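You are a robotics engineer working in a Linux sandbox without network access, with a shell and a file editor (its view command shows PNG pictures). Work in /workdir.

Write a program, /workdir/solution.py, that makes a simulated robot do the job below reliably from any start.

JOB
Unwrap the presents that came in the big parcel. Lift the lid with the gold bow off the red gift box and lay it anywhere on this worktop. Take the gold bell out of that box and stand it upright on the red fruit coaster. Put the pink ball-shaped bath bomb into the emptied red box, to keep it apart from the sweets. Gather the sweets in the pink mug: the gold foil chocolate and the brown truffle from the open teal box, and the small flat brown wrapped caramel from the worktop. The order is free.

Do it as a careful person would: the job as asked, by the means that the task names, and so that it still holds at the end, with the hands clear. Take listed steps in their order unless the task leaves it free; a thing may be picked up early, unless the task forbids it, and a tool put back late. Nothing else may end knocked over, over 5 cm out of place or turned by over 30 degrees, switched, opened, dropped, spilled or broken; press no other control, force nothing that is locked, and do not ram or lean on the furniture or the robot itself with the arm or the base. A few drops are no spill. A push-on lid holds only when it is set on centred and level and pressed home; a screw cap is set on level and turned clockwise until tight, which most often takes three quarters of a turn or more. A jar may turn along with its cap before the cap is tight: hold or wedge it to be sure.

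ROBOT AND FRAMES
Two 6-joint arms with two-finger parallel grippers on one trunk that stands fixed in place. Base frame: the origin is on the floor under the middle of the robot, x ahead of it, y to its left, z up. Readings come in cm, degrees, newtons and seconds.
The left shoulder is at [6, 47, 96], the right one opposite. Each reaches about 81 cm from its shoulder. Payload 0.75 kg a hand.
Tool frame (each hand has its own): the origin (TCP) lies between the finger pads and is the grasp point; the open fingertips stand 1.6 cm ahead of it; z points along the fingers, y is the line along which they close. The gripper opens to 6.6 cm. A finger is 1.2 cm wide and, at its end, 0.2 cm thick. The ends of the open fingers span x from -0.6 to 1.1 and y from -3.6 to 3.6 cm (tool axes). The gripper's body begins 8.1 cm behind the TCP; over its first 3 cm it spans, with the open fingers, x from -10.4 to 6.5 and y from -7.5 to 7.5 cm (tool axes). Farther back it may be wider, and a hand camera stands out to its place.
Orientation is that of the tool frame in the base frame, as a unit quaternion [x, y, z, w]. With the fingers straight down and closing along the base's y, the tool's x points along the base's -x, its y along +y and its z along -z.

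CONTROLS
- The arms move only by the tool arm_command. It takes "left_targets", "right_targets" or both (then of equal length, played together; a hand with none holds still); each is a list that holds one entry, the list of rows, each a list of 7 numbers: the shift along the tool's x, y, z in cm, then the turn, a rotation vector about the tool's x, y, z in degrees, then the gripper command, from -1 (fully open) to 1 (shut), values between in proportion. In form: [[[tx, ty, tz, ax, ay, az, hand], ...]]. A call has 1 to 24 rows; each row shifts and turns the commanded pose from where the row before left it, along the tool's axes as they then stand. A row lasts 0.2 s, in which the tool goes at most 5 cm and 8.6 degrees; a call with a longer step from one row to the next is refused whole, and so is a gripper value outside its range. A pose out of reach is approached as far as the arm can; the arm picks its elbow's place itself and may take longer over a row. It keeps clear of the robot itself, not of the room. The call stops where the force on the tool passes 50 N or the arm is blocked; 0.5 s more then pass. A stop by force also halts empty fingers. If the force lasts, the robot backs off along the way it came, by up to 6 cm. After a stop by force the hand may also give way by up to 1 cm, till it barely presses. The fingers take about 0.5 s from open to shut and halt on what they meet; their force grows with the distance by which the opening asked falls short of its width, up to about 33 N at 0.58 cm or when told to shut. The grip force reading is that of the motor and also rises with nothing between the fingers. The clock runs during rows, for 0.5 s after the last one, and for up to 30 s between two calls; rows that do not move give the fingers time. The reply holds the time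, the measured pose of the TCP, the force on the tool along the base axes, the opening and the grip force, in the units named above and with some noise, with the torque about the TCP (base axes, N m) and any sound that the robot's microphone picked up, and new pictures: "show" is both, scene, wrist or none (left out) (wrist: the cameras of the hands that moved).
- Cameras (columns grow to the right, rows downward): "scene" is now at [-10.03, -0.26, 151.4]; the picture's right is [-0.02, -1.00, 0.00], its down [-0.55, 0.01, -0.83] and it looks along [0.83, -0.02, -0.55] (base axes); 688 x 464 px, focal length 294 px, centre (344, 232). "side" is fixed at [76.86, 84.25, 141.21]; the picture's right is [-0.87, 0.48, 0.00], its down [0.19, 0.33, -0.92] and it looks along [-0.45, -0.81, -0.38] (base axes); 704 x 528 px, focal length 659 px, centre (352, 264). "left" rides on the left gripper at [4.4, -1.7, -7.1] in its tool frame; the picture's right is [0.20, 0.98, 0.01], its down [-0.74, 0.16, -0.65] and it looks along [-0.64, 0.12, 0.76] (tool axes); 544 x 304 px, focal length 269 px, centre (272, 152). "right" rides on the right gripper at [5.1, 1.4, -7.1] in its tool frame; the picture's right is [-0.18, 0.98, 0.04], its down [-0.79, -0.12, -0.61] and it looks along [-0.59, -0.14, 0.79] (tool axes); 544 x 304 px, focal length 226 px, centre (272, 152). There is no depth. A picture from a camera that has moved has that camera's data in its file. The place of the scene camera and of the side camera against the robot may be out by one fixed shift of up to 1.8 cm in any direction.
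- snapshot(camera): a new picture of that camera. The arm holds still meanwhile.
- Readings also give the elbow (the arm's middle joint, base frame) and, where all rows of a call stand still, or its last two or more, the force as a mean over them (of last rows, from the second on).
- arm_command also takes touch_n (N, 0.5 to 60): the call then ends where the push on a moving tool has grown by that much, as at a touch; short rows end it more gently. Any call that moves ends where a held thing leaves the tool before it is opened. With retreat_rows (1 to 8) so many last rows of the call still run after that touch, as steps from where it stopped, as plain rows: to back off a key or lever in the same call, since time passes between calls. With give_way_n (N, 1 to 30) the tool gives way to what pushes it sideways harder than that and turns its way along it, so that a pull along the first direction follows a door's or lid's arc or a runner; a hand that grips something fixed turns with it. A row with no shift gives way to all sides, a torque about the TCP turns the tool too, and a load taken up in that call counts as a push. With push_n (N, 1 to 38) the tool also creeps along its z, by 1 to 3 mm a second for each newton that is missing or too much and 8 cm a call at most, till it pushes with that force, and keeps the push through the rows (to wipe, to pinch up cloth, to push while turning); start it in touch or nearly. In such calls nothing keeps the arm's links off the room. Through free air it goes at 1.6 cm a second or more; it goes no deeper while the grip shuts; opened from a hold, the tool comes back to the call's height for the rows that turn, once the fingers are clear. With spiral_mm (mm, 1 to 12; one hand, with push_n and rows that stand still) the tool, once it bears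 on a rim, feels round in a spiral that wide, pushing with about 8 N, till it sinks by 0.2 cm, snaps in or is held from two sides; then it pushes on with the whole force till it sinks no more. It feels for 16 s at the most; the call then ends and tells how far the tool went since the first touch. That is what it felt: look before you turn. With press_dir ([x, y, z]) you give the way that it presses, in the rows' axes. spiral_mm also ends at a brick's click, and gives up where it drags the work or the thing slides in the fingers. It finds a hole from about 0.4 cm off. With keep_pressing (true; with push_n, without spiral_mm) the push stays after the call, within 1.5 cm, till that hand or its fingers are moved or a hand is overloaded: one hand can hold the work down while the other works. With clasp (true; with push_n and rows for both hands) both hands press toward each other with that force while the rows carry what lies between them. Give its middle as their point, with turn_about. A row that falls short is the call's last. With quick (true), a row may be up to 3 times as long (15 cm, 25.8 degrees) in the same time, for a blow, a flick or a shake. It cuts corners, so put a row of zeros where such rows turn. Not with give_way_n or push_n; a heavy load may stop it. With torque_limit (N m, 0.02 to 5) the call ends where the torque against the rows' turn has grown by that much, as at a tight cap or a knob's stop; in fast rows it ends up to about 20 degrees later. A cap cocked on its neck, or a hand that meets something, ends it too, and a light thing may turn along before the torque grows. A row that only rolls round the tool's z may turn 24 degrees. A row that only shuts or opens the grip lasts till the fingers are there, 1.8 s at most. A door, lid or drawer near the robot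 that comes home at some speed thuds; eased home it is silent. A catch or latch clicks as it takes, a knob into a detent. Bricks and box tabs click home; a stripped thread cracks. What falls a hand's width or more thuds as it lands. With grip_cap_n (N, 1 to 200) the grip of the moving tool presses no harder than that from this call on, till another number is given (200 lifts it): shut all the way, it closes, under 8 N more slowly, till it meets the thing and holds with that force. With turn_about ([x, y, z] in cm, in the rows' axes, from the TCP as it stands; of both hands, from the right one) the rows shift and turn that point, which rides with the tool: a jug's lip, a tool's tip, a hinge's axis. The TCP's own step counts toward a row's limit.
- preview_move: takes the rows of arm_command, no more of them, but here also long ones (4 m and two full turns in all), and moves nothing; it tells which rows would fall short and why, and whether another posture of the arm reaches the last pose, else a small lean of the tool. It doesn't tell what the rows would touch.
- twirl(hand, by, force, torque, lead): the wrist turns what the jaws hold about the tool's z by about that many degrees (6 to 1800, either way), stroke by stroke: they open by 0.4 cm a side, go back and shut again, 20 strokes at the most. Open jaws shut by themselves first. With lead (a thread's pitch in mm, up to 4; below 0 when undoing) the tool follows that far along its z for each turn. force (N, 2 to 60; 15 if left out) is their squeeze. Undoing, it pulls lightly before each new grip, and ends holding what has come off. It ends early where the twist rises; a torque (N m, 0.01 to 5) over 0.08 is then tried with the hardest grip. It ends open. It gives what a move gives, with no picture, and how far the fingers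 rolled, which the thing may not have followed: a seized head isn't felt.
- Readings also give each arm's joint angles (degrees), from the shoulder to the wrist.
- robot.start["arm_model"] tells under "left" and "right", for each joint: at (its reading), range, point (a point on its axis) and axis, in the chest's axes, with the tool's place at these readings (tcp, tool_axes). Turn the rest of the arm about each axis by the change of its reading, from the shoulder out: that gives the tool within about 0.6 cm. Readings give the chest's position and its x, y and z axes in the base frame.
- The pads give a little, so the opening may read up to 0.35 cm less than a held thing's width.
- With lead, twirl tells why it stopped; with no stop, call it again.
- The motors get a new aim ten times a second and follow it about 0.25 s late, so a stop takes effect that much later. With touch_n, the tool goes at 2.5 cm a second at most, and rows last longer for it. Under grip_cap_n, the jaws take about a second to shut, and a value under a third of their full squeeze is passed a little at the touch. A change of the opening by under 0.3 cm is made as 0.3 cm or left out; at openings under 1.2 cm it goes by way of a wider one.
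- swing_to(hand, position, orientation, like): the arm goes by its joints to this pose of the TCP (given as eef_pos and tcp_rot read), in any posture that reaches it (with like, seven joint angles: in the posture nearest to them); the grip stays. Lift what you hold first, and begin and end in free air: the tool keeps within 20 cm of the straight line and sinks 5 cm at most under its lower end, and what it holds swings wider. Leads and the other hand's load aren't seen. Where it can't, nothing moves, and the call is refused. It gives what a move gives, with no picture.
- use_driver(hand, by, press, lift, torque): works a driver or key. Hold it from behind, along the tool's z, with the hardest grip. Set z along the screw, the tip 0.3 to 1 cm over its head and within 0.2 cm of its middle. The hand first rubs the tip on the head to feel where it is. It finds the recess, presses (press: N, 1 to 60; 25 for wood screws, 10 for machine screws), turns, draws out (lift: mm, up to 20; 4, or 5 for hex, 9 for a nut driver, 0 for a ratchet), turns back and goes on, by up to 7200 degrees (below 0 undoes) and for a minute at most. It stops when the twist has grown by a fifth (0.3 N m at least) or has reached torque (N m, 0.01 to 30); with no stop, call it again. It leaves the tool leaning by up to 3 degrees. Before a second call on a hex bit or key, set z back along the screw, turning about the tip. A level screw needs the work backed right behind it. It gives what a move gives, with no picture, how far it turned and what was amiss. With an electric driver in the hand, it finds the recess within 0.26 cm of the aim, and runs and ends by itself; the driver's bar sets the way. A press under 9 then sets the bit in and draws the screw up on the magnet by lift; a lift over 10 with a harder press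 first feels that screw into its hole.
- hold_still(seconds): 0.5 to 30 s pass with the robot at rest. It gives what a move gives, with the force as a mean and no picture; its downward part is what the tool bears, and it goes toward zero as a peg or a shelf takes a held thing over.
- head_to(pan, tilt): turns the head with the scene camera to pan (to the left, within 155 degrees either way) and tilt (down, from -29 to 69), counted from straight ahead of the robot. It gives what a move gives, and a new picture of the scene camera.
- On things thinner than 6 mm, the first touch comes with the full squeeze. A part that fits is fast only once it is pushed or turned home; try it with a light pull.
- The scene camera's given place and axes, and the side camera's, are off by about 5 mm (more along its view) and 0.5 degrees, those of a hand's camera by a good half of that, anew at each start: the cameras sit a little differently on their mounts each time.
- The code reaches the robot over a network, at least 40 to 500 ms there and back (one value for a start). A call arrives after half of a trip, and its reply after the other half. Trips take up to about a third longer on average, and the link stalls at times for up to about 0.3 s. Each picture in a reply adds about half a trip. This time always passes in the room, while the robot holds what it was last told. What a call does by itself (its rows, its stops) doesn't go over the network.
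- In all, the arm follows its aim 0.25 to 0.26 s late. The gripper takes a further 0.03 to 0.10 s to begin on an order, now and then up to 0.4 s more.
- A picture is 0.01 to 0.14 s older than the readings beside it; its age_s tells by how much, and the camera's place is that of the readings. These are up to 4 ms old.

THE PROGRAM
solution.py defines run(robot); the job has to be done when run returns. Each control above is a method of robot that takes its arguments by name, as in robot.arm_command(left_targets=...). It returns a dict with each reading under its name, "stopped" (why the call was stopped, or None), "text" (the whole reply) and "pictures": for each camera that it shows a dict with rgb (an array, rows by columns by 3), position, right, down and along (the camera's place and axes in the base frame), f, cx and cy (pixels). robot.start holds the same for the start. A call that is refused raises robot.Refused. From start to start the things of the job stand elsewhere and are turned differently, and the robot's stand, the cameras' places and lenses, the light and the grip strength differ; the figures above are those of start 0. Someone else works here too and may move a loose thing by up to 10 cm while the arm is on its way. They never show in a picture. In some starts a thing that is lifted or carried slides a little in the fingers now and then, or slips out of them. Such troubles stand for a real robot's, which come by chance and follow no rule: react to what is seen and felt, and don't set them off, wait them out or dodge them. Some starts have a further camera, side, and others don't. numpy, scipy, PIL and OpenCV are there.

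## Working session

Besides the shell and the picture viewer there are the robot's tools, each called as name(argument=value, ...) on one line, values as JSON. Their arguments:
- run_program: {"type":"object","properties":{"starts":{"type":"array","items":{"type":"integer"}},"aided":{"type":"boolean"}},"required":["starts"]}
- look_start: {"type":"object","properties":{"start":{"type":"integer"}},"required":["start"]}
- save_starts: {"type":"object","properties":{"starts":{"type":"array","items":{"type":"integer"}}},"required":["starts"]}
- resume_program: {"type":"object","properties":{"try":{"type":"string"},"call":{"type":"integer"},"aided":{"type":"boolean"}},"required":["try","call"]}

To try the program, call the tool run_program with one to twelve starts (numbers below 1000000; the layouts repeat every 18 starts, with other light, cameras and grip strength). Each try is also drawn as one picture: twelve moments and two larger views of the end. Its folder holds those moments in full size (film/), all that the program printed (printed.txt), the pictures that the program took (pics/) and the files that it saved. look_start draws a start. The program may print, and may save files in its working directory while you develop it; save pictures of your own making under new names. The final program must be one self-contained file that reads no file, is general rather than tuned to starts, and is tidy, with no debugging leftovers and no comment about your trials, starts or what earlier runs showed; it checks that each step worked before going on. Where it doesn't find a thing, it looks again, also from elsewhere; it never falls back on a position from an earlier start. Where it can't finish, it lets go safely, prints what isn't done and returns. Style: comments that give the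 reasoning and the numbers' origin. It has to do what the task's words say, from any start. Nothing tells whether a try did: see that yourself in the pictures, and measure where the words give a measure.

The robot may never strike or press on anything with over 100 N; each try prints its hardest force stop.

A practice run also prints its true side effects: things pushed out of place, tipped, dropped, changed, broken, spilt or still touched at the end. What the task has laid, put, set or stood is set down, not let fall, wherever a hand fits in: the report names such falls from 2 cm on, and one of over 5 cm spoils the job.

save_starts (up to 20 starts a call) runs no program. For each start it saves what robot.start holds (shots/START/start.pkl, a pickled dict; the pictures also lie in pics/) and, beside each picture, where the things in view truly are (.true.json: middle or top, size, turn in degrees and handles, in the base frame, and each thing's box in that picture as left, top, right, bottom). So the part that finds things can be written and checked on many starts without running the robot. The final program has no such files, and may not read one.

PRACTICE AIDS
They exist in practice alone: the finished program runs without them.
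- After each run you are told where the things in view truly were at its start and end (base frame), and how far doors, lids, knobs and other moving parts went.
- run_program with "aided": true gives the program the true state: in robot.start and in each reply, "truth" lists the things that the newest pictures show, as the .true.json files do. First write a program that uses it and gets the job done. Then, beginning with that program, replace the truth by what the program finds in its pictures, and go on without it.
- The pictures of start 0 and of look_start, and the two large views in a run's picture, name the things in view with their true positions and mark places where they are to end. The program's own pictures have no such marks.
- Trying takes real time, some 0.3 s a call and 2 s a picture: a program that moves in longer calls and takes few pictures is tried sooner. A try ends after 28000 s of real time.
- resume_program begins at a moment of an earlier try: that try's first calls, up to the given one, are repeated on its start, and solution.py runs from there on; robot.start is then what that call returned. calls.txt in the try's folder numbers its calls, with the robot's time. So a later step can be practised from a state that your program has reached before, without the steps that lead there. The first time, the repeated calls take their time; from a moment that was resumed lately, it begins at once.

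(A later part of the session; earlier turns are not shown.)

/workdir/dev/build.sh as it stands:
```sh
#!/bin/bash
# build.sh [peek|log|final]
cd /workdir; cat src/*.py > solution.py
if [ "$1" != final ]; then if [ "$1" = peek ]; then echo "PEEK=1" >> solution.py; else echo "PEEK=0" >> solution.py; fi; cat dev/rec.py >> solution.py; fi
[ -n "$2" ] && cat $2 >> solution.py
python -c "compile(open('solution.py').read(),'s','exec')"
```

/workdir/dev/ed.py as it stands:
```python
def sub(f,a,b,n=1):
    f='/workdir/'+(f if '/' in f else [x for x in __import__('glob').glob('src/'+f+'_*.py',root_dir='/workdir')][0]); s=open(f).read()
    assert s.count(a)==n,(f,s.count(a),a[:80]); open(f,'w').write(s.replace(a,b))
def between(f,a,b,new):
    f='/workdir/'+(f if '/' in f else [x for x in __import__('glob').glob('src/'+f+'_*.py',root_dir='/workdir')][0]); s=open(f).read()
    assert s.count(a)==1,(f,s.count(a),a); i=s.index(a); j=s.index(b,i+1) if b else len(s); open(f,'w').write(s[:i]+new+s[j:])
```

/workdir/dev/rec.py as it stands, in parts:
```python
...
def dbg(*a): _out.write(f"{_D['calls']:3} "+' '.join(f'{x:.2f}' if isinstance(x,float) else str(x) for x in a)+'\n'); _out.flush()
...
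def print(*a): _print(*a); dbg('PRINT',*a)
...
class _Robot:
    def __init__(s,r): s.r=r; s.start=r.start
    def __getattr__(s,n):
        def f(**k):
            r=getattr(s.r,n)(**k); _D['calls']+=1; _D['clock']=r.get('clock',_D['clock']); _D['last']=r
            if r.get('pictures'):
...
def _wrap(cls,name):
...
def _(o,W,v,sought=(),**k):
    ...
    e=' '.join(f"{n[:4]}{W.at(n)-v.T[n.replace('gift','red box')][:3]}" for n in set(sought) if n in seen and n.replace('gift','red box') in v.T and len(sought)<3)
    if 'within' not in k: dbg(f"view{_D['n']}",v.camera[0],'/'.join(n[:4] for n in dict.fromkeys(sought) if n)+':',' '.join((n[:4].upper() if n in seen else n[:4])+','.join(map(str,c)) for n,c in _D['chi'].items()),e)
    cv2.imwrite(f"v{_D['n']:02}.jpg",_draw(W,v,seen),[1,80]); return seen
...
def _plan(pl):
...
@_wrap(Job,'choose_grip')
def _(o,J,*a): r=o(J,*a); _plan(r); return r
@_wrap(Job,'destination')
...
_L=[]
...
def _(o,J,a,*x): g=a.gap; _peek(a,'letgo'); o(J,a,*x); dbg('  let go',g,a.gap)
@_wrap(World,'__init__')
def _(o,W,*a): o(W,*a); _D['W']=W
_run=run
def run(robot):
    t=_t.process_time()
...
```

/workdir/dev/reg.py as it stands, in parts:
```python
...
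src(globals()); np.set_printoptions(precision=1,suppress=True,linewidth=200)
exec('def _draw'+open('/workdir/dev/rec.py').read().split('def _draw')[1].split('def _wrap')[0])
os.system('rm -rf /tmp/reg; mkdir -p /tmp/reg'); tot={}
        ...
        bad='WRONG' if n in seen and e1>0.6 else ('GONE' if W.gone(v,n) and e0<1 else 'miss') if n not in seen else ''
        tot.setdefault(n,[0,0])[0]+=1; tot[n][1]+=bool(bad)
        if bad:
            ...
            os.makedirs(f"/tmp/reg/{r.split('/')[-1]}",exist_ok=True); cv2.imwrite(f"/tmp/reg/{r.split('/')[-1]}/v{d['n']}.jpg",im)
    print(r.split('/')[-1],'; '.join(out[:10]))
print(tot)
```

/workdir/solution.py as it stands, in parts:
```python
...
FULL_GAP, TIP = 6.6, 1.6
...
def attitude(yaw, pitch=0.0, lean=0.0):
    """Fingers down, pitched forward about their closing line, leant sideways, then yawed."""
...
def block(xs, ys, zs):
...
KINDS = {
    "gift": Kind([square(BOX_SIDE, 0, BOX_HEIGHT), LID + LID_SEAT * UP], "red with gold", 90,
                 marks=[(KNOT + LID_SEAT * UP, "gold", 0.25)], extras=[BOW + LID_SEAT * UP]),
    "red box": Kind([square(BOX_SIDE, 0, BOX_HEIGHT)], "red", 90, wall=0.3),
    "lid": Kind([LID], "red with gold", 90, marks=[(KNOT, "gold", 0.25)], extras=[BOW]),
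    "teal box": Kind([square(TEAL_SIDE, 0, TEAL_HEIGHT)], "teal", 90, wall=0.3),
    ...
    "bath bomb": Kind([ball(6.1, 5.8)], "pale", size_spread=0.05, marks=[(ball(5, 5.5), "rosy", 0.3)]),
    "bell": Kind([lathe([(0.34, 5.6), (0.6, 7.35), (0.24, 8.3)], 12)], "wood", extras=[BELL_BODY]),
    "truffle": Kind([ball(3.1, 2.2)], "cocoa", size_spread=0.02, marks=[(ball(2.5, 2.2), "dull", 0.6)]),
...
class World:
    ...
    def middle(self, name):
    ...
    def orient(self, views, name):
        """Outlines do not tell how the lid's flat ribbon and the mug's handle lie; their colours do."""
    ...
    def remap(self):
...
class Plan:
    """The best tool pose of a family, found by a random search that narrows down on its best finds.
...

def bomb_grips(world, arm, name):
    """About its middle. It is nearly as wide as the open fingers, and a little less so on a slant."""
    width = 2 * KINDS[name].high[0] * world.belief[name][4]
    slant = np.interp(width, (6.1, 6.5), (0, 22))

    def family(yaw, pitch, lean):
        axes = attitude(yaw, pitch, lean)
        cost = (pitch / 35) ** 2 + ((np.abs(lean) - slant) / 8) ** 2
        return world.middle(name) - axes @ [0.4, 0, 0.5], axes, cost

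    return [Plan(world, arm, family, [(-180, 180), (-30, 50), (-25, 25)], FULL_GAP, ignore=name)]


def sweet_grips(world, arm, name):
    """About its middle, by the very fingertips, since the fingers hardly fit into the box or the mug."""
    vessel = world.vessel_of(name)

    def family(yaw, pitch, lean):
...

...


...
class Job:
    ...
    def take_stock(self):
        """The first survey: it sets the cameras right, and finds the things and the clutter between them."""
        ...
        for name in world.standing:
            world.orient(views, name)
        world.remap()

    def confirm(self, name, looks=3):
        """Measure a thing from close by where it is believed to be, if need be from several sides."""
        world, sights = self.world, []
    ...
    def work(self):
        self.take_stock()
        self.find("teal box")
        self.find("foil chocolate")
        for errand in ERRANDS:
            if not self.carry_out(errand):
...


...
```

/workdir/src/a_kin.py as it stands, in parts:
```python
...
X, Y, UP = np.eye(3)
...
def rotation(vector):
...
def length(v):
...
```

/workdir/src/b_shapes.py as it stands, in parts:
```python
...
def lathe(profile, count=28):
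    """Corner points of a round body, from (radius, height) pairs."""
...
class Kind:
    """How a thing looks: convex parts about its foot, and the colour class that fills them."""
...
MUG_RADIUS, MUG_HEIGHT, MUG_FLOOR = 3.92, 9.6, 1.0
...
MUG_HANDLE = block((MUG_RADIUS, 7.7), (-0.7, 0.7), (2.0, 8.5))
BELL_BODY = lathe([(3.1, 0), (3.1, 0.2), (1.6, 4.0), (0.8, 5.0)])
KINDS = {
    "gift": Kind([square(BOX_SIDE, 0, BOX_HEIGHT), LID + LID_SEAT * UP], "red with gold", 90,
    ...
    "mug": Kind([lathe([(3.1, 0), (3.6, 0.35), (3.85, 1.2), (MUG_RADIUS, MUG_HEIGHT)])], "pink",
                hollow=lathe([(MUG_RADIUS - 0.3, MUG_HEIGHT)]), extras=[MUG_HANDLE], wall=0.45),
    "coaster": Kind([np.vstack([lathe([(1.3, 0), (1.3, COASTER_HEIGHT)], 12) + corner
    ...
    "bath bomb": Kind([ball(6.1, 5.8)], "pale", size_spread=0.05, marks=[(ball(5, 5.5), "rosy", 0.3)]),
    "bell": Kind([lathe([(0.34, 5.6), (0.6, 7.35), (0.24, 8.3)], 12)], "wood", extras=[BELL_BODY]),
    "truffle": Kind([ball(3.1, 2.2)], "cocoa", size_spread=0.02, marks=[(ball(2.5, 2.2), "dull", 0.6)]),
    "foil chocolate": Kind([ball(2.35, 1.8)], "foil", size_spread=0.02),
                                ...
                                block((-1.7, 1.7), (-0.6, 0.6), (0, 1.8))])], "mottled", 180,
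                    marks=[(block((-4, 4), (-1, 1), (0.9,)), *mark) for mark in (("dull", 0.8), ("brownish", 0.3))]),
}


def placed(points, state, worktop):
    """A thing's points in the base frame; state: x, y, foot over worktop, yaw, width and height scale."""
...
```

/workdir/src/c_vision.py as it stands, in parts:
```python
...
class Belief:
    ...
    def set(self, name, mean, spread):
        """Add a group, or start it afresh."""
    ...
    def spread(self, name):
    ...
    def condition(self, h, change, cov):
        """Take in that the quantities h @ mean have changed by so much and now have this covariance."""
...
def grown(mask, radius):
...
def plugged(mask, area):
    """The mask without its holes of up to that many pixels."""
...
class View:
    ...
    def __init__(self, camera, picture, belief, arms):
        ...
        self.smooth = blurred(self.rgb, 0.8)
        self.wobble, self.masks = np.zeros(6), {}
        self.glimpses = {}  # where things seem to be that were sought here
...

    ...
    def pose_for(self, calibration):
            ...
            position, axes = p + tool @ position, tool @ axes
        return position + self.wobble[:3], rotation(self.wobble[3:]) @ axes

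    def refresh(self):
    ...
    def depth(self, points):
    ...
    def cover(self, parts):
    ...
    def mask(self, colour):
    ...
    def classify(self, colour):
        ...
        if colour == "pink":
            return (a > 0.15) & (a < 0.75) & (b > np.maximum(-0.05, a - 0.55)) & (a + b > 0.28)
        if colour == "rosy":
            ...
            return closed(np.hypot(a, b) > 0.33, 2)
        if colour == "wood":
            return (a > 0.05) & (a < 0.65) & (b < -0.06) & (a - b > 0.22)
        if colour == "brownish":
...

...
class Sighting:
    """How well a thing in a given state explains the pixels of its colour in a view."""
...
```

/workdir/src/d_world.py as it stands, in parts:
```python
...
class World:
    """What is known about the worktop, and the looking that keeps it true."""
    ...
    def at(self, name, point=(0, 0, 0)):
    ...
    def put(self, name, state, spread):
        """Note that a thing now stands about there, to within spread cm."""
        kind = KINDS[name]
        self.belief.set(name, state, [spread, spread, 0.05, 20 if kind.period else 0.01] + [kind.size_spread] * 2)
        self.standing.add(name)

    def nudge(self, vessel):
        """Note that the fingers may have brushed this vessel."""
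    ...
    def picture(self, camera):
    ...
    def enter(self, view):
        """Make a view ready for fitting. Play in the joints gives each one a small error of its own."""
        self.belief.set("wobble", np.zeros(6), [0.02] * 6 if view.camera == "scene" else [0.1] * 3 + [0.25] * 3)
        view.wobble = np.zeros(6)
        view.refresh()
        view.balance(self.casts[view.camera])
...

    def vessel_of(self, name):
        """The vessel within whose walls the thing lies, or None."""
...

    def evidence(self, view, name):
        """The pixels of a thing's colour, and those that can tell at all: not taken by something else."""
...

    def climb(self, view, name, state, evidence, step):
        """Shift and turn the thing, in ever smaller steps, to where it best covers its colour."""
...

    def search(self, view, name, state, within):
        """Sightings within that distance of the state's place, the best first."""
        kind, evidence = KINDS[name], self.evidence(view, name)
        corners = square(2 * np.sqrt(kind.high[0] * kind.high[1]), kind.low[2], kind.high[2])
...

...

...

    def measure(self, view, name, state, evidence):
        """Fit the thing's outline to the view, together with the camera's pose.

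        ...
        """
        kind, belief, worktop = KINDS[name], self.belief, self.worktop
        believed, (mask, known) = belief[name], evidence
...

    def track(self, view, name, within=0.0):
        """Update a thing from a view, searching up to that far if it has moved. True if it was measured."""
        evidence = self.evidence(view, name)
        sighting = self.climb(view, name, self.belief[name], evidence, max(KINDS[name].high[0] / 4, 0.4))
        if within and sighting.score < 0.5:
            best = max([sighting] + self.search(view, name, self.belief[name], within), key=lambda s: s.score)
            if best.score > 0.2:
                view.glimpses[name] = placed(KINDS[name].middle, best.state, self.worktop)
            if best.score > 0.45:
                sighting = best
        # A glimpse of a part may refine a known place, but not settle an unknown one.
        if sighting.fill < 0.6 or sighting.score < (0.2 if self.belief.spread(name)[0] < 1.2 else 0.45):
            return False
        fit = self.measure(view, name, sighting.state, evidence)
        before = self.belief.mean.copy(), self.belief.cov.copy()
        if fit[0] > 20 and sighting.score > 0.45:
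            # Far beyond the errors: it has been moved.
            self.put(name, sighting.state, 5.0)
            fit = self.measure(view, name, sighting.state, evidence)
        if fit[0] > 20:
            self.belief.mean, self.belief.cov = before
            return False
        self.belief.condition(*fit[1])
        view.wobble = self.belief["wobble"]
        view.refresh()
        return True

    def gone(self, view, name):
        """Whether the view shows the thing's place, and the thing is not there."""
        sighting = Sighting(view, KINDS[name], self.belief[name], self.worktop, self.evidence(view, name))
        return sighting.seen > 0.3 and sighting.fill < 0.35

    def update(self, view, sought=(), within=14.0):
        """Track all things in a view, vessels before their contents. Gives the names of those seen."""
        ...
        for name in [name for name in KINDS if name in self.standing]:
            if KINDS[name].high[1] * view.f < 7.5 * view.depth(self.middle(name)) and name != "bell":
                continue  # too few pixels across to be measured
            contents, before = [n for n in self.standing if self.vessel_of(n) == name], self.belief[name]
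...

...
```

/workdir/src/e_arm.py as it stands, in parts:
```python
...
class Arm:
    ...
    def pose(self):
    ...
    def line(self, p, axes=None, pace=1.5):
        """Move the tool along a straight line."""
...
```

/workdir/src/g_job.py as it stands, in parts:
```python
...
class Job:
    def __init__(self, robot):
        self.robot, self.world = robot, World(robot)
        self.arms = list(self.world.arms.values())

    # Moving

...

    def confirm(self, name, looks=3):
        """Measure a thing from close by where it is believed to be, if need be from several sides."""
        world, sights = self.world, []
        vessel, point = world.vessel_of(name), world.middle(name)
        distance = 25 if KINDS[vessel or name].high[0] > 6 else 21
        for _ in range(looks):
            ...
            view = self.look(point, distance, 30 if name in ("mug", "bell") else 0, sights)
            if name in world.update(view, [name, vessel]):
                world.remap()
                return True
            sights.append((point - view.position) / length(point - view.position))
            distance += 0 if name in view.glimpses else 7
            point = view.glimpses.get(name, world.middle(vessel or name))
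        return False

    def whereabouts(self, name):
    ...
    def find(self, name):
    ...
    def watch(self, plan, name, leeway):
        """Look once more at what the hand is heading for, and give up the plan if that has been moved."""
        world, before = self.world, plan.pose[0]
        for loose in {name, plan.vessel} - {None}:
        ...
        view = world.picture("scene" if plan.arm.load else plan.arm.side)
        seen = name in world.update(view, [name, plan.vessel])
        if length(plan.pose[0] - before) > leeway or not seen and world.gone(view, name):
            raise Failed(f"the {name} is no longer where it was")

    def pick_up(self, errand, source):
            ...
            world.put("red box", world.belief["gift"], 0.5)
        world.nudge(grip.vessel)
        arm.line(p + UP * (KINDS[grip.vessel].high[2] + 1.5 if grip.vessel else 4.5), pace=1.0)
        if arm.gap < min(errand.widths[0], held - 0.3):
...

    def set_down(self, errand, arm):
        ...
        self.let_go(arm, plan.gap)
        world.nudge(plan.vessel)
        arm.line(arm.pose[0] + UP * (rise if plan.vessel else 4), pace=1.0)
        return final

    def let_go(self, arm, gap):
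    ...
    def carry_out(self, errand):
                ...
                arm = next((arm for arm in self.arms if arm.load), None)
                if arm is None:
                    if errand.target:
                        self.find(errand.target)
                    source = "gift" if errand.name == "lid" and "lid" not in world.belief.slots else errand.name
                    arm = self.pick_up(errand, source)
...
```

View /tmp/m.png

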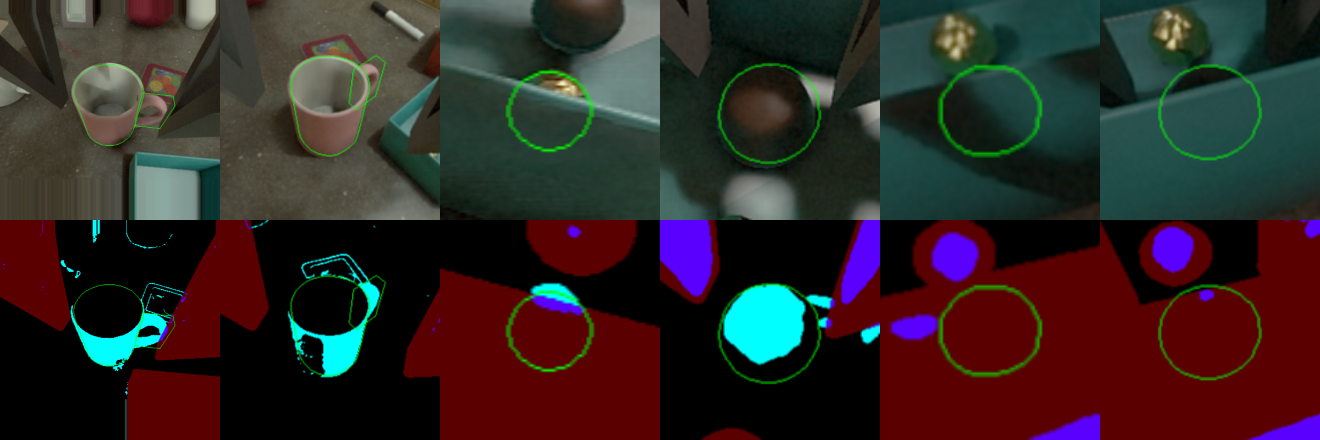

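```bash
cd /workdir && PYTHONPATH=dev python - <<'E'
from ed import *
sub('c','(b > np.maximum(-0.05, a - 0.55)) & (a + b > 0.28)','(b > a - 0.75) & (a + b > 0.22)')
sub('b','lathe([(MUG_RADIUS - 0.3, MUG_HEIGHT)])','lathe([(MUG_RADIUS + 0.05, MUG_HEIGHT)])')
sub('g','''        seen = name in world.update(view, [name, plan.vessel])
        if length(plan.pose[0] - before) > leeway or not seen and world.gone(view, name):
            raise''','''        seen = name in world.update(view, [name, plan.vessel], within=0)
        # If it was missed here before and yet found in place, the hand's shadow hides it.
        hidden = any(length(place - missed) < 0.6 for missed in self.missed_at)
        if length(plan.pose[0] - before) > leeway or not (seen or hidden) and world.gone(view, name):
            self.missed_at.append(place)
            raise''')
sub('g','world, before = self.world, plan.pose[0]','world, before, place = self.world, plan.pose[0], self.world.at(name)')
sub('g','''        self.arms = list(self.world.arms.values())
''','''        self.arms = list(self.world.arms.values())
        self.missed_at = []
''')
sub('g','''                if arm is None:
                    if errand.target:
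                        self.find(errand.target)
''','''                world.update(world.picture("scene"), world.standing)
                if arm is None:
                    if errand.target:
                        self.find(errand.target)
''')
sub('dev/rec.py',"if 'within' not in k:","if k.get('within')!=4:")
sub('dev/rec.py',"'/'.join(n[:4] for n in dict.fromkeys(sought) if n)+':'","('/'.join(n[:4] for n in dict.fromkeys(sought) if n) if len(sought)<3 else 'all')+':'")
E
python dev/reg.py '013*'; dev/build.sh peek
```

```text
013_start0 
013_start1 23l:mug miss e7.4>7.4 s-0.62 f0.03; 57l:foil miss e0.2>0.2 s-0.15 f1.00
013_start2 
013_start3 47l:gift miss e0.1>0.1 s0.12 f0.83
013_start5 25r:truf miss e0.2>0.2 s0.00 f0.00; 27r:truf miss e0.2>0.2 s-0.01 f0.14
013_start6 
{'teal box': [6, 0], 'foil chocolate': [10, 1], 'mug': [39, 1], 'truffle': [40, 2], 'gift': [4, 1], 'lid': [1, 0], 'coaster': [2, 0], 'bell': [5, 0], 'red box': [6, 0], 'bath bomb': [22, 0]}
```

run_program(starts=[0], aided=true)

```text
start 0: the program ran to its end; ended at 592 s after 326 calls; force stops 0; side effects: present bath bomb is still touched; picture: runs/014_start0/film.png
truly, at the start (base frame, cm): box lid middle [45.7, -4.2, 101.0], turned -82.0 degrees; fruit coaster middle [62.4, 4.2, 91.6], turned 60.0 degrees; wrapped caramel middle [44.5, 35.5, 92.3], turned 161.0 degrees; mug middle [55.1, 23.5, 96.1], turned -103.0 degrees; foil chocolate middle [43.2, 14.6, 92.7], turned -76.0 degrees; chocolate truffle middle [44.4, 10.8, 92.9], turned -76.0 degrees; bath bomb middle [43.9, -38.2, 94.4], turned 148.0 degrees; gift box middle [45.7, -4.2, 96.2], turned -82.0 degrees; front packing tape middle [56.7, -24.9, 99.9], turned -90.0 degrees; mug middle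 [61.4, 38.8, 96.3], turned -110.0 degrees; gift box middle [43.8, 12.7, 94.5], turned -76.0 degrees
truly, at the end (base frame, cm): box lid middle [42.7, -23.0, 93.5], turned -176.0 degrees; bell ornament middle [62.2, 4.4, 95.9], turned -33.0 degrees; fruit coaster middle [62.4, 4.2, 91.6], turned 60.0 degrees; wrapped caramel middle [55.9, 25.4, 95.4], turned -162.0 degrees; mug middle [55.1, 23.5, 96.1], turned -103.0 degrees; chocolate truffle middle [57.3, 24.7, 93.3], turned 80.0 degrees; bath bomb middle [30.9, -47.3, 119.7], turned 57.0 degrees; gift box middle [45.7, -4.2, 96.2], turned -82.0 degrees; bag of sugar middle [36.9, -62.0, 98.4], turned -180.0 degrees; mug middle [61.4, 38.8, 96.3], turned -110.0 degrees; front packing tape middle [56.7, -24.9, 99.9], turned -90.0 degrees; wooden star middle [41.7, -75.6, 92.2], turned -90.0 degrees
truly, parts that move: top kitchen chest drawer slides from 0 (shut) to 585 (open) mm: 0 at the start, 0 to 0 on the way, 0 at the end; second kitchen chest drawer slides from 0 (shut) to 585 (open) mm: 0 at the start, 0 to 0 on the way, 0 at the end
caramel: the caramel is no longer where it was
bell: the bell is no longer where it was
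```

```bash
cd /workdir; f=runs/014_start0/out.txt; grep -B4 -A1 "PRINT" $f | cut -c1-170; tail -32 $f | cut -c1-190
```

```text
103 PLAN caramel_grips left [-25.    1.3 180. ] cost 0.48 p [42.2 34.1 93.1] q [-32   9 108  28  65  79] 
105 view46 l cara: CARA0 cara[-1.03  0.41 -0.08]
109   approach True (1,0,0)(-1,1,-1) off [-0.98 -1.65  4.15]
110 view47 l cara:  
110 PRINT caramel: the caramel is no longer where it was
112 view48 s all: GIFT0 TEAL0 MUG0 BATH0 
--
224 PLAN bell_grips left [-89.6  42.    0.9] cost 5.88 p [ 45.3  -3.5 100. ] q [-43  41  49 -33  62  55] red box:0.5
227 view72 l bell/red : RED 1 red [-0.35  0.34  0.01]
231   approach True (1,2,0)(0,0,1) off [-0.07  3.04  3.27]
232 view73 l bell/red : BATH0 
232 PRINT bell: the bell is no longer where it was
234 view74 s all: RED 0 LID0 TEAL0 MUG0 BATH0 BELL0 
251 view79 l bell/red :  
254   approach True (0,0,0)(-1,0,-2)(1,0,2) off [-0.07 -0.   -0.18]
256   shut 1.26 16.10
257 view80 shut
258 PLAN onto_coaster left [51.   3.9 -0.1  0.1] cost 1.99 p [ 61.1   5.3 100.1] q [-37  43  46  -1  45   2] 
261 view81 s coas: RED 0 LID0 TEAL0 MUG0 BATH0 
264   approach True (0,0,2)(1,0,-1)(-1,0,-3) off [ 0.07 -0.02  1.43]
271   touch_down True (-1,0,2)(0,0,2)(0,0,1)(-1,-1,1)(-1,1,0)(-2,1,-3)(-2,1,-6) off [ 0.19 -0.07 -0.12]
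272 view82 letgo
273   let go 1.26 3.26
277 view83 l bell: COAS0 BELL0 bell[-0.35  0.41 -0.01]
278 view84 s all: RED 0 LID0 TEAL0 MUG0 BATH0 BELL0 
281 view85 r red : RED 1 LID1 COAS0 red [-0.33  0.31 -0.03]
284 view86 r bath: BATH1 bath[-0.27  0.35  0.01]
284 PLAN bomb_grips right [ 90.1   0.2 -21.9] cost 0.10 p [ 43.4 -37.5  94.9] q [ 18  -3 118  -9  44 -67] 
286 view87 r bath: red - LID0 BATH0 bath[-0.3   0.19 -0.01]
290   approach True (0,1,0)(1,0,1) off [-1.75  0.02  4.11]
291 view88 r bath: red - LID0 BATH0 bath[-0.27  0.19  0.01]
293   approach True (0,0,0)(0,-1,-1) off [-0.75  0.09  1.92]
294 view89 r bath: LID0 BATH0 bath[-0.25  0.18  0.  ]
297   approach True (0,0,-1)(0,-1,-3)(-2,0,-6) off [0.23 0.05 0.63]
298   shut 6.59 10.40
299 view90 shut
300 PLAN into_red_box right [-84.5  -8.9   5.9   0.9  -0.8   0.8] cost 11.87 p [46.2 -5.4 96.6] q [ 45  41  45   3  83 129] red box:0.2
304 view91 s red : RED 1 LID0 TEAL0 MUG0 red [-0.43  0.17 -0.03]
311   approach True (0,-1,0)(0,0,0)(0,2,6)(-2,-2,-4)(1,1,0)(0,0,-1)(-1,1,3) off [ 0.07 -0.13  0.83]
317   touch_down True (-1,0,-1)(-2,0,-4)(-1,0,-2)(-1,0,0)(-1,0,-3)(-1,-1,-6) off [ 0.12  0.12 -0.34]
318 view92 letgo
319   let go 6.59 6.59
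322 view93 r bath/red : LID0 COAS0 
325 view94 r bath/red : TEAL0 MUG0 BATH3 BELL0 bath[  1.75  12.35 -10.91]
326 END clock 591.80 cpu 30.56 [-0.35 -0.23  0.39  1.59  1.26  0.81  0.03  0.09  0.35 -0.21 -0.41  0.39  0.16  0.06 -0.04 -0.12] [ 1.08 -0.4   0.81 -1.36 -1.26 -1.51 -0.26  0.3   0.09 -0.09 
```

```bash
cd /workdir && a=runs/014_start0; python dev/mont.py /tmp/m.png 3 0.8 $a/v47.jpg $a/v72.jpg $a/v73.jpg $a/v89.jpg $a/v90.jpg $a/v94.jpg $(grep -A1 "let go" $a/out.txt | grep -o "view[0-9]*" | head -3 | sed "s#view#$a/v#;s#\$#.jpg#"); python - <<'E'
import json,glob
o={}
for f in sorted(glob.glob('/workdir/shots/*/pics/*scene*.true.json')):
    d=json.load(open(f)); s=int(f.split('/')[3])
    for t in (d if isinstance(d,list) else d.get('things',[])):
        if t['name']=='bath bomb': o.setdefault(s%18,set()).add(tuple(t['size']))
print(sorted(o.items()))
E
```

```text
[(0, {(6.6, 6.7, 6.0)}), (1, {(6.2, 6.3, 5.8)}), (2, {(6.1, 6.2, 5.4)}), (3, {(6.4, 6.5, 5.9)}), (5, {(6.5, 6.6, 5.5)}), (6, {(6.6, 6.7, 5.3)}), (7, {(6.0, 6.1, 6.2)}), (8, {(6.2, 6.3, 6.1)}), (9, {(5.8, 5.9, 6.0)}), (11, {(6.5, 6.6, 6.1)}), (12, {(5.7, 5.8, 5.8)}), (14, {(6.5, 6.6, 5.6)}), (15, {(6.0, 6.1, 5.5)}), (16, {(5.8, 5.9, 5.3)}), (17, {(6.1, 6.2, 5.8)})]
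```

View /tmp/m.png

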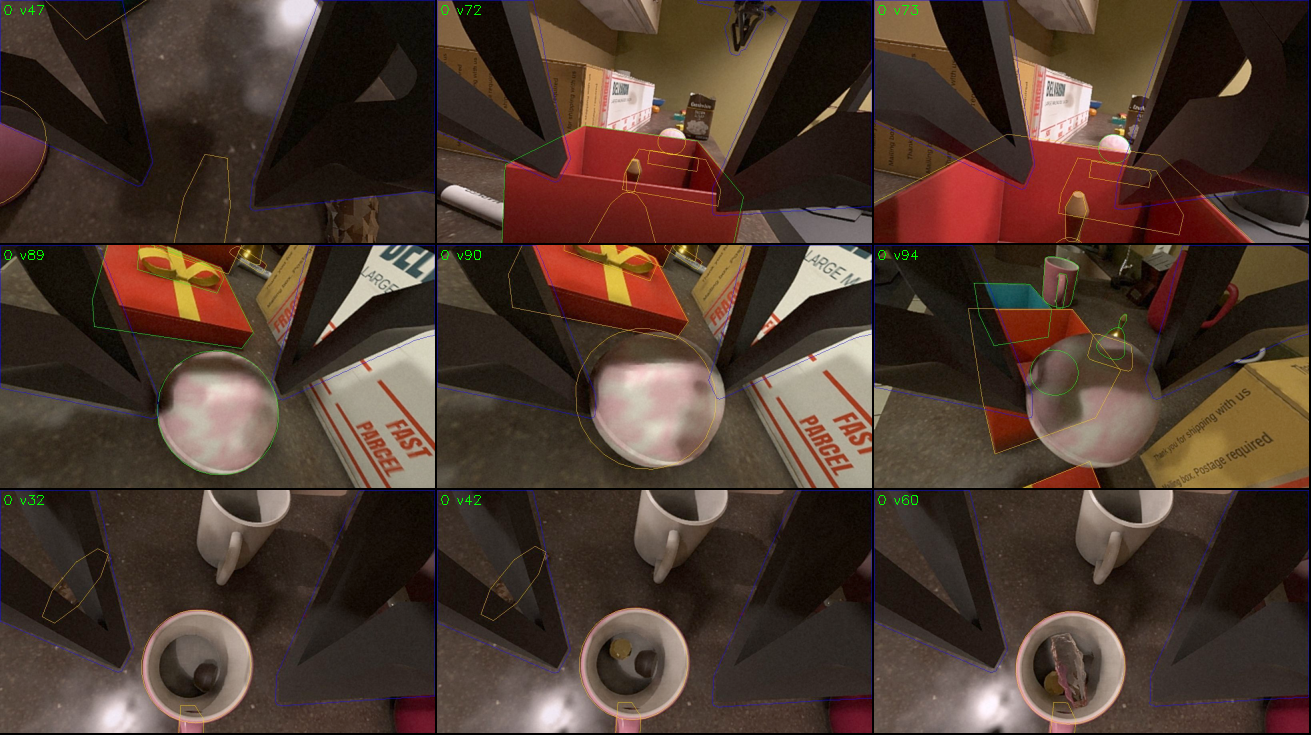

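```bash
cd /workdir
PYTHONPATH=dev python - <<'E'
from ed import *
sub('dev/rec.py','''_run=run
''','''import zlib as _z,base64 as _b
def _dump(J,e):
    W=J.world; st=dict(job={k:v for k,v in J.__dict__.items() if k not in('robot','world','arms')},world={k:v for k,v in W.__dict__.items() if k not in('robot','belief','arms','clutter')},belief=W.belief.__dict__,votes=W.clutter.votes.astype(np.float16),arms={s:{k:v for k,v in a.__dict__.items() if k not in('robot','belief','load')} for s,a in W.arms.items()},errand=e.name,calls=_D['calls'])
    open(f"state_{_D['calls']}_{e.name[:4]}.pkl",'wb').write(_z.compress(_pk.dumps(st)))
@_wrap(Job,'carry_out')
def _(o,J,e,*a):
    if _D.get('skip') and e.name!=_D['skip']: return True
    if e.name in _D.get('leave',()): return True
    _D['skip']=None; _dump(J,e); dbg('ERRAND',e.name); return o(J,e,*a)
@_wrap(Job,'take_stock')
def _(o,J):
    if 'STATE' not in globals(): return o(J)
    st=_pk.loads(_z.decompress(_b.b64decode(STATE))); W=J.world; J.__dict__.update(st['job']); W.__dict__.update(st['world']); W.belief.__dict__.update(st['belief']); W.clutter.votes=st['votes'].astype(np.float32); W.remap()
    for s,a in W.arms.items(): a.__dict__.update(st['arms'][s])
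    _D['skip']=st['errand']; _D['calls']=st['calls']; _D['n']=30
_run=run
''')
sub('dev/rec.py','''    def __init__(s,r): s.r=r; s.start=r.start
''','''    def __init__(s,r):
        s.r=r; s.start=dict(r.start)
        if 'STATE' in globals(): s.start['pictures']={c:dict(position=[0,0,0]) for c in('left','right')}
''')
sub('dev/rec.py',"r=o(J,*a); _plan(r); return r","r=o(J,*a); _plan(r); a[1]=='bath bomb' and dbg('  size',J.world.belief[a[1]][4:]*[6.1,5.8]); return r")
sub('g','''        self.take_stock()
        self.find("teal box")
        self.find("foil chocolate")
''','''        self.take_stock()
''')
sub('g','''            world.orient(views, name)
        world.remap()
''','''            world.orient(views, name)
        world.remap()
        self.find("teal box")
        self.find("foil chocolate")
''')
between('f','def bomb_grips','def sweet_grips','''def bomb_grips(world, arm, name):
    """About its middle. Its belt can be as wide as the open fingers; on a slant it is narrower."""
    width = 2 * KINDS[name].high[0] * world.belief[name][4]
    slant = np.interp(width, (5.9, 6.6), (0, 38))

    def family(yaw, pitch, lean):
        axes = attitude(yaw, pitch, lean)
        p = world.middle(name) - axes @ [0.45, 0, 0.7]
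        tips = p[:, None, 2] + axes[:, 2] @ block((0, 1), (-3.4, 3.4), (TIP,)).T - world.worktop
        cost = (pitch / 35) ** 2 + ((np.abs(lean) - slant) / 4) ** 2 + 30 * np.maximum(0.3 - tips.min(1), 0)
        return p, axes, cost

    return [Plan(world, arm, family, [(-180, 180), (-30, 50), (-42, 42)], FULL_GAP, ignore=name)]


''')
sub('b','lathe([(0.34, 5.6), (0.6, 7.35), (0.24, 8.3)], 12)','lathe([(0.46, 6.7), (0.6, 7.35), (0.24, 8.3)], 12)')
E
cat > dev/resume.sh <<'E'
#!/bin/bash
cd /workdir; dev/build.sh ${2:-peek} $3; echo "STATE='$(base64 -w0 $1)'" >> solution.py; ls -la solution.py
E
chmod +x dev/resume.sh; python dev/reg.py '014*' '013_start3' '010_start1' | cut -c1-600; dev/build.sh peek
```

```text
010_start1 22l:mug miss e0.3>0.2 s-0.54 f0.96; 27l:mug GONE e0.2>0.2 s-0.25 f0.00; 30l:mug miss e0.2>0.2 s-0.67 f1.00; 35l:mug GONE e0.2>0.2 s-0.73 f0.00; 37l:foil WRONG e2.7>2.7 s-0.64 f0.00; 39l:foil miss e2.7>2.8 s-0.54 f0.00; 40s:foil miss e49.7>49.7 s-0.66 f0.58; 41r:foil miss e49.7>49.7 s-1.00 f0.00; 42r:foil miss e49.7>49.7 s-1.00 f0.00; 43r:foil miss e49.7>49.7 s-0.29 f0.00
013_start3 47l:gift miss e0.1>0.1 s0.12 f0.83
014_start0 32l:mug GONE e0.3>0.3 s-0.78 f0.00; 42l:mug GONE e0.3>0.3 s-0.75 f0.00; 47l:cara miss e8.7>8.7 s-0.43 f0.02; 50l:cara miss e8.8>8.7 s-1.29 f0.00; 51l:cara miss e8.7>8.7 s-1.00 f0.00; 52l:cara miss e8.7>8.8 s-0.50 f0.00; 60l:mug GONE e0.1>0.1 s-0.76 f0.00; 64r:gift miss e0.3>0.3 s0.13 f0.92; 65r:gift miss e0.3>0.3 s0.11 f0.90; 72l:bell miss e0.3>0.3 s0.00 f0.00
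{'teal box': [3, 0], 'mug': [51, 13], 'truffle': [6, 0], 'foil chocolate': [34, 25], 'caramel': [12, 4], 'gift': [10, 3], 'lid': [3, 0], 'coaster': [10, 3], 'bell': [17, 6], 'red box': [11, 0], 'bath bomb': [31, 2]}
```

```bash
cd /workdir && sed -i "s/'; '.join(out\[:10\])/'; '.join(out[:24])/; s/        tot.setdefault(n,\[0,0\])\[0\]+=1/        if e0>15 and n not in seen: continue\n        tot.setdefault(n,[0,0])[0]+=1/" dev/reg.py; python dev/reg.py '010_start1' | tr ';' '\n' | grep -v "mug \|foil"; python dev/mask.py 010_start1:37:foil 010_start1:112:bell 010_start1:120:bell 010_start1:121:bell 014_start0:73:bell 014_start0:71:bell
```

```text
 115l:coas miss e0.3>0.3 s0.00 f0.00
 117l:coas miss e0.3>0.3 s0.00 f0.00
 120l:bell miss e0.5>0.5 s0.14 f0.93
010_start1:37:foil score -0.03 fill 0.00 seen 0.06 [0. 4.] spread 0.2 chi inf
010_start1:112:bell score 0.70 fill 0.97 seen 1.00 [0.1 0.4] spread 1.5 chi 0.2766850598898904
010_start1:120:bell score 0.21 fill 0.99 seen 1.00 [-0.4  0. ] spread 1.0 chi 0.5233244222990102
010_start1:121:bell score 0.51 fill 0.95 seen 1.00 [-0.4  0.1] spread 1.0 chi 0.11417158676766603
014_start0:73:bell score 0.00 fill 0.00 seen 0.00 [ 0. -1.] spread 0.3 chi inf
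014_start0:71:bell score 0.56 fill 0.98 seen 1.00 [0.1 0.1] spread 3.0 chi 0.7640670057084863
```

View /tmp/m.png

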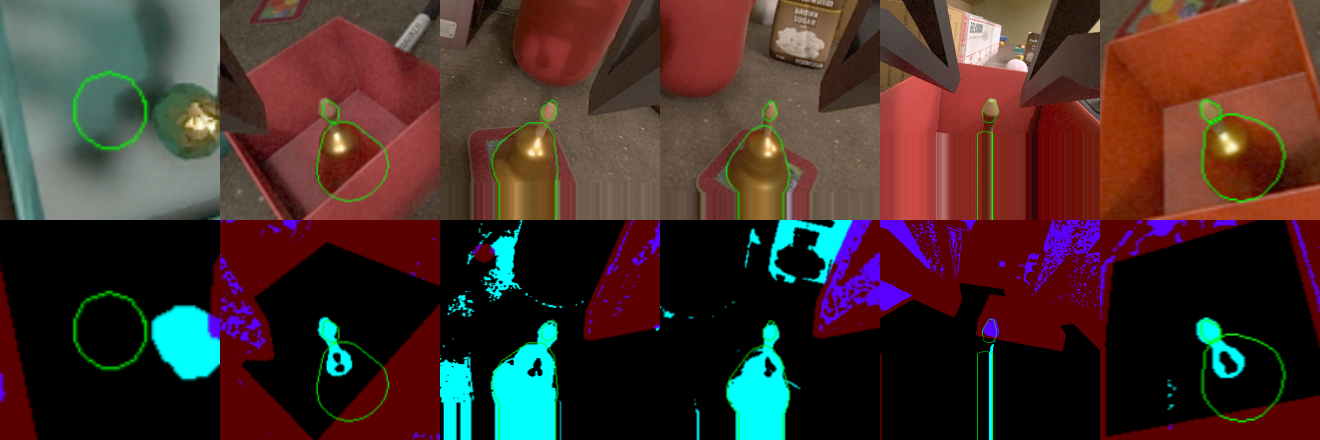

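```bash
cd /workdir && PYTHONPATH=dev python - <<'E'
from ed import *
between('b','BELL_BODY = ','KINDS = {','''BELL_SKIRT = lathe([(3.1, 0), (3.1, 0.2), (2.15, 1.6)])
BELL_DOME = lathe([(2.15, 1.6), (1.65, 3.9), (0.8, 4.85)])
BELL_STEM = lathe([(0.36, 4.8), (0.36, 6.0), (0.46, 6.7)], 12)
BELL_KNOB = lathe([(0.46, 6.7), (0.6, 7.35), (0.24, 8.3)], 12)
''')
between('b','    "bell": Kind(','    "truffle"','''    "bell": Kind([BELL_SKIRT, BELL_DOME, BELL_STEM, BELL_KNOB], "brass or wood"),
''')
sub('b','''(("dull", 0.8), ("brownish", 0.3))]),
}
''','''(("dull", 0.8), ("brownish", 0.3))]),
}
# Inside a box, glossy things mirror its colour: of the bell only the wooden knob stands out.
BOXED_KINDS = {"bell": Kind([BELL_KNOB], "brass or wood"), "truffle": Kind(KINDS["truffle"].parts, "cocoa on teal")}
''')
sub('c','''colour == "wood":
            return (a > 0.05) & (a < 0.65) & (b < -0.06) & (a - b > 0.22)''','''colour == "brass or wood":
            return plugged((a > 0.05) & (a < 0.65) & (b < -0.06) & (a - b > 0.26), 400)''')
between('d','    def evidence(','    def climb(','''    def kind(self, name):
        return BOXED_KINDS[name] if name in BOXED_KINDS and self.vessel_of(name) else KINDS[name]

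    def evidence(self, view, name):
        """The pixels of a thing's colour, and those that can tell at all: not taken by something else."""
        known, vessel, colour = view.clear, self.vessel_of(name), self.kind(name).colour
        # What stands behind a thing matters only if it can show and be taken for its colour.
        unmistakable = name in self.standing and (vessel or colour in ("teal", "pink", "pale"))
        for other in self.standing - {name}:
            parts = self.parts(other)
            if other == vessel:
                rim = parts[0][parts[0][:, 2] > parts[0][:, 2].max() - 0.01]
                known = known & view.cover([rim + 0.08 * (rim.mean(0) - rim)])
            elif self.vessel_of(other) == name or (name, other) == ("bell", "coaster"):
                continue
            elif (not unmistakable or vessel and self.vessel_of(other) == vessel
                  or length((self.at(other) - view.position)[:2]) < length((self.at(name) - view.position)[:2])):
                known = known & ~grown(view.cover(parts), 3)
        return view.mask(colour), known

''')
sub('d','''        kind = KINDS[name]
        best = Sighting''','''        kind = self.kind(name)
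        best = Sighting''')
sub('d','kind, evidence = KINDS[name], self.evidence','kind, evidence = self.kind(name), self.evidence')
sub('d','kind, belief, worktop = KINDS[name], self.belief','kind, belief, worktop = self.kind(name), self.belief')
between('d','    def track(','    def update(','''    def track(self, view, name, within=0.0):
        """Update a thing from a view, searching up to that far if it has moved. True if it was measured."""
        kind, evidence, belief = self.kind(name), self.evidence(view, name), self.belief
        sighting = self.climb(view, name, belief[name], evidence, max(kind.high[0] / 4, 0.4))
        if within and sighting.score < 0.5:
            best = max([sighting] + self.search(view, name, belief[name], within), key=lambda s: s.score)
            if best.score > 0.2:
                view.glimpses[name] = placed(kind.middle, best.state, self.worktop)
            if best.score > 0.45:
                sighting = best
        # A glimpse of a part may refine a known place, but not settle an unknown one.
        if sighting.fill < 0.6 or sighting.score < (0.2 if belief.spread(name)[0] < 1.2 else 0.45):
            return False
        before = belief.mean, belief.cov
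        for moved in (False, True) if sighting.score > 0.45 else (False,):
            if moved:
                self.put(name, sighting.state, 5.0)
            surprise, update = self.measure(view, name, sighting.state, evidence)
            if surprise < 20:
                belief.condition(*update)
                view.refresh()
                if Sighting(view, kind, belief[name], self.worktop, evidence).fill > sighting.fill - 0.25:
                    return True
            belief.mean, belief.cov = before[0].copy(), before[1].copy()
            view.refresh()
        return False

    def gone(self, view, name):
        """Whether the view shows the thing's place, and the thing is not there."""
        sighting = Sighting(view, self.kind(name), self.belief[name], self.worktop, self.evidence(view, name))
        return sighting.seen > 0.3 and sighting.fill < 0.35

''')
sub('c','''        return position + self.wobble[:3], rotation(self.wobble[3:]) @ axes''','''        wobble = self.belief["wobble"]
        return position + wobble[:3], rotation(wobble[3:]) @ axes''')
sub('c','self.wobble, self.masks = np.zeros(6), {}','self.masks = {}')
sub('d','''        view.wobble = np.zeros(6)
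''','')
sub('d','''            if KINDS[name].high[1] * view.f < 7.5 * view.depth(self.middle(name)) and name != "bell":
''','''            if max(self.kind(name).high[1], 1.2) * view.f < 7.5 * view.depth(self.middle(name)):
''')
sub('g','vessel, point = world.vessel_of(name), world.middle(name)','vessel, point = world.vessel_of(name), world.at(name, world.kind(name).middle)')
sub('g','''            if name in world.update(view, [name, vessel]):
                world.remap()
                return True
            sights.append((point - view.position) / length(point - view.position))
            distance += 0 if name in view.glimpses else 7
            point = view.glimpses.get(name, world.middle(vessel or name))
''','''            if name in world.update(view, [name, vessel]):
                world.remap()
                return True
            sights.append((point - view.position) / length(point - view.position))
            # From farther off, the gap between the fingers takes in all places that it may have been moved to.
            distance = near if name in view.glimpses else 26 if vessel else 38
            point = view.glimpses.get(name, world.middle(vessel or name))
''')
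sub('g','distance = 25 if KINDS','distance = near = 25 if KINDS')
sub('g','def confirm(self, name, looks=3)','def confirm(self, name, looks=4)')
sub('d','''7.5 * view.depth(self.middle(name)):''','''(6 if name in sought else 7.5) * view.depth(self.middle(name)):''')
sub('g','''        world.nudge(grip.vessel)
''','')
sub('g','''        world.nudge(plan.vessel)
''','')
sub('g','''        # If it was missed here''','''        world.nudge(plan.vessel)
        # If it was missed here''')
E
python dev/reg.py '014*' '013*' '010_start1' | tr ';' '\n' | grep -v "mug GONE" | tr '\n' ';' | cut -c1-1500; python dev/mask.py 010_start1:120:bell 010_start1:121:bell 014_start0:73:bell 014_start0:83:bell;  dev/build.sh peek
```

```text
010_start1 22l:mug miss e0.3>0.2 s-0.54 f0.96; 30l:mug miss e0.2>0.2 s-0.67 f0.85; 39l:foil miss e2.7>2.8 s-0.54 f0.00; 51l:mug miss e0.1>0.1 s-0.60 f1.00; 56l:mug miss e0.1>0.1 s-0.62 f1.00; 82l:mug miss e0.1>0.1 s-0.67 f1.00; 103l:mug miss e0.1>0.1 s-0.19 f0.00; 115l:coas miss e0.3>0.3 s0.00 f0.00; 117l:coas miss e0.3>0.3 s0.00 f0.00; 130l:mug miss e0.1>0.1 s-0.48 f0.82;013_start0 ;013_start1 23l:mug miss e7.4>7.4 s-0.62 f0.03; 57l:foil miss e0.2>0.2 s-0.15 f1.00;013_start2 ;013_start3 47l:gift miss e0.1>0.1 s0.12 f0.83;013_start5 25r:truf miss e0.2>0.2 s0.00 f0.00; 27r:truf miss e0.2>0.2 s-0.01 f0.14;013_start6 ; 47l:cara miss e8.7>8.7 s-0.43 f0.02; 50l:cara miss e8.8>8.7 s-1.29 f0.00; 51l:cara miss e8.7>8.7 s-1.00 f0.00; 52l:cara miss e8.7>8.8 s-0.50 f0.00; 64r:gift miss e0.3>0.3 s0.13 f0.92; 65r:gift miss e0.3>0.3 s0.11 f0.90; 81s:coas miss e0.2>0.2 s0.13 f0.98; 93r:bath miss e1.7>1.7 s-0.31 f1.00; 94r:bath WRONG e10.8>12.3 s0.34 f0.82;{'teal box': [8, 0], 'mug': [69, 14], 'truffle': [46, 2], 'foil chocolate': [20, 2], 'caramel': [12, 4], 'gift': [10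, 3], 'lid': [3, 0], 'coaster': [10, 3], 'bell': [17, 0], 'red box': [11, 0], 'bath bomb': [31, 2]};
010_start1:120:bell score 0.66 fill 0.96 seen 0.78 [-0.1  0.1] spread 1.0 chi 0.14529302181016077
010_start1:121:bell score 0.70 fill 0.93 seen 0.84 [-0.2  0.1] spread 1.0 chi 0.10847797973424213
014_start0:73:bell score 0.51 fill 0.86 seen 1.00 [ 0.  -0.8] spread 0.3 chi 0.3819349481087012
014_start0:83:bell score 0.74 fill 0.95 seen 0.83 [-0.2  0.2] spread 1.0 chi 0.37373380197185807
```

```bash
cd /workdir && PYTHONPATH=dev python - <<'E'
from ed import *
sub('g','''        arm.line(arm.pose[0] + UP * (rise if plan.vessel else 4), pace=1.0)
        return final
''','''        if errand.name == "bath bomb":
            self.shed(arm, errand.name)
        arm.line(np.r_[arm.pose[0][:2], p[2] + (rise if plan.vessel else 4)], pace=1.0)
        return final

    def shed(self, arm, name):
        """Make sure that a ball as wide as the open fingers stays behind when they rise."""
        world = self.world
        for aside in (-2.2, 2.2, -3.0):
            p, axes = arm.pose
            arm.line(p + 2.5 * UP, axes, pace=1.0)
            view = world.enter(world.picture(arm.side))
            stayed, came = (world.climb(view, name, world.belief[name] + lift * np.eye(6)[2],
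                                        (view.mask(KINDS[name].colour), view.clear), 0.3).score
                            for lift in (0, arm.pose[0][2] - p[2]))
            if stayed > came:
                return
            # Behind their tips the fingers stand wider apart: there the ball comes loose, and they leave sideways.
            arm.line(p - 1.8 * UP, axes, pace=0.7)
            arm.line(p - 1.0 * UP + aside * axes[:, 0] * [1, 1, 0], axes, pace=0.7)
''')
sub('dev/rec.py',"@_wrap(World,'__init__')","""@_wrap(Job,'shed')
def _(o,J,*a):
    c=World.climb; S=[]
    def cl(W,v,*x): r=c(W,v,*x); S.append(round(r.score,2)); cv2.imwrite(f'shed{len(S)}.jpg',v.rgb[...,::-1]); return r
    World.climb=cl; _L.clear()
    try: o(J,*a)
    finally: World.climb=c; dbg('  shed',*S,''.join(_L))
@_wrap(World,'__init__')""")
E
dev/build.sh peek
```

```text
(no output)
```

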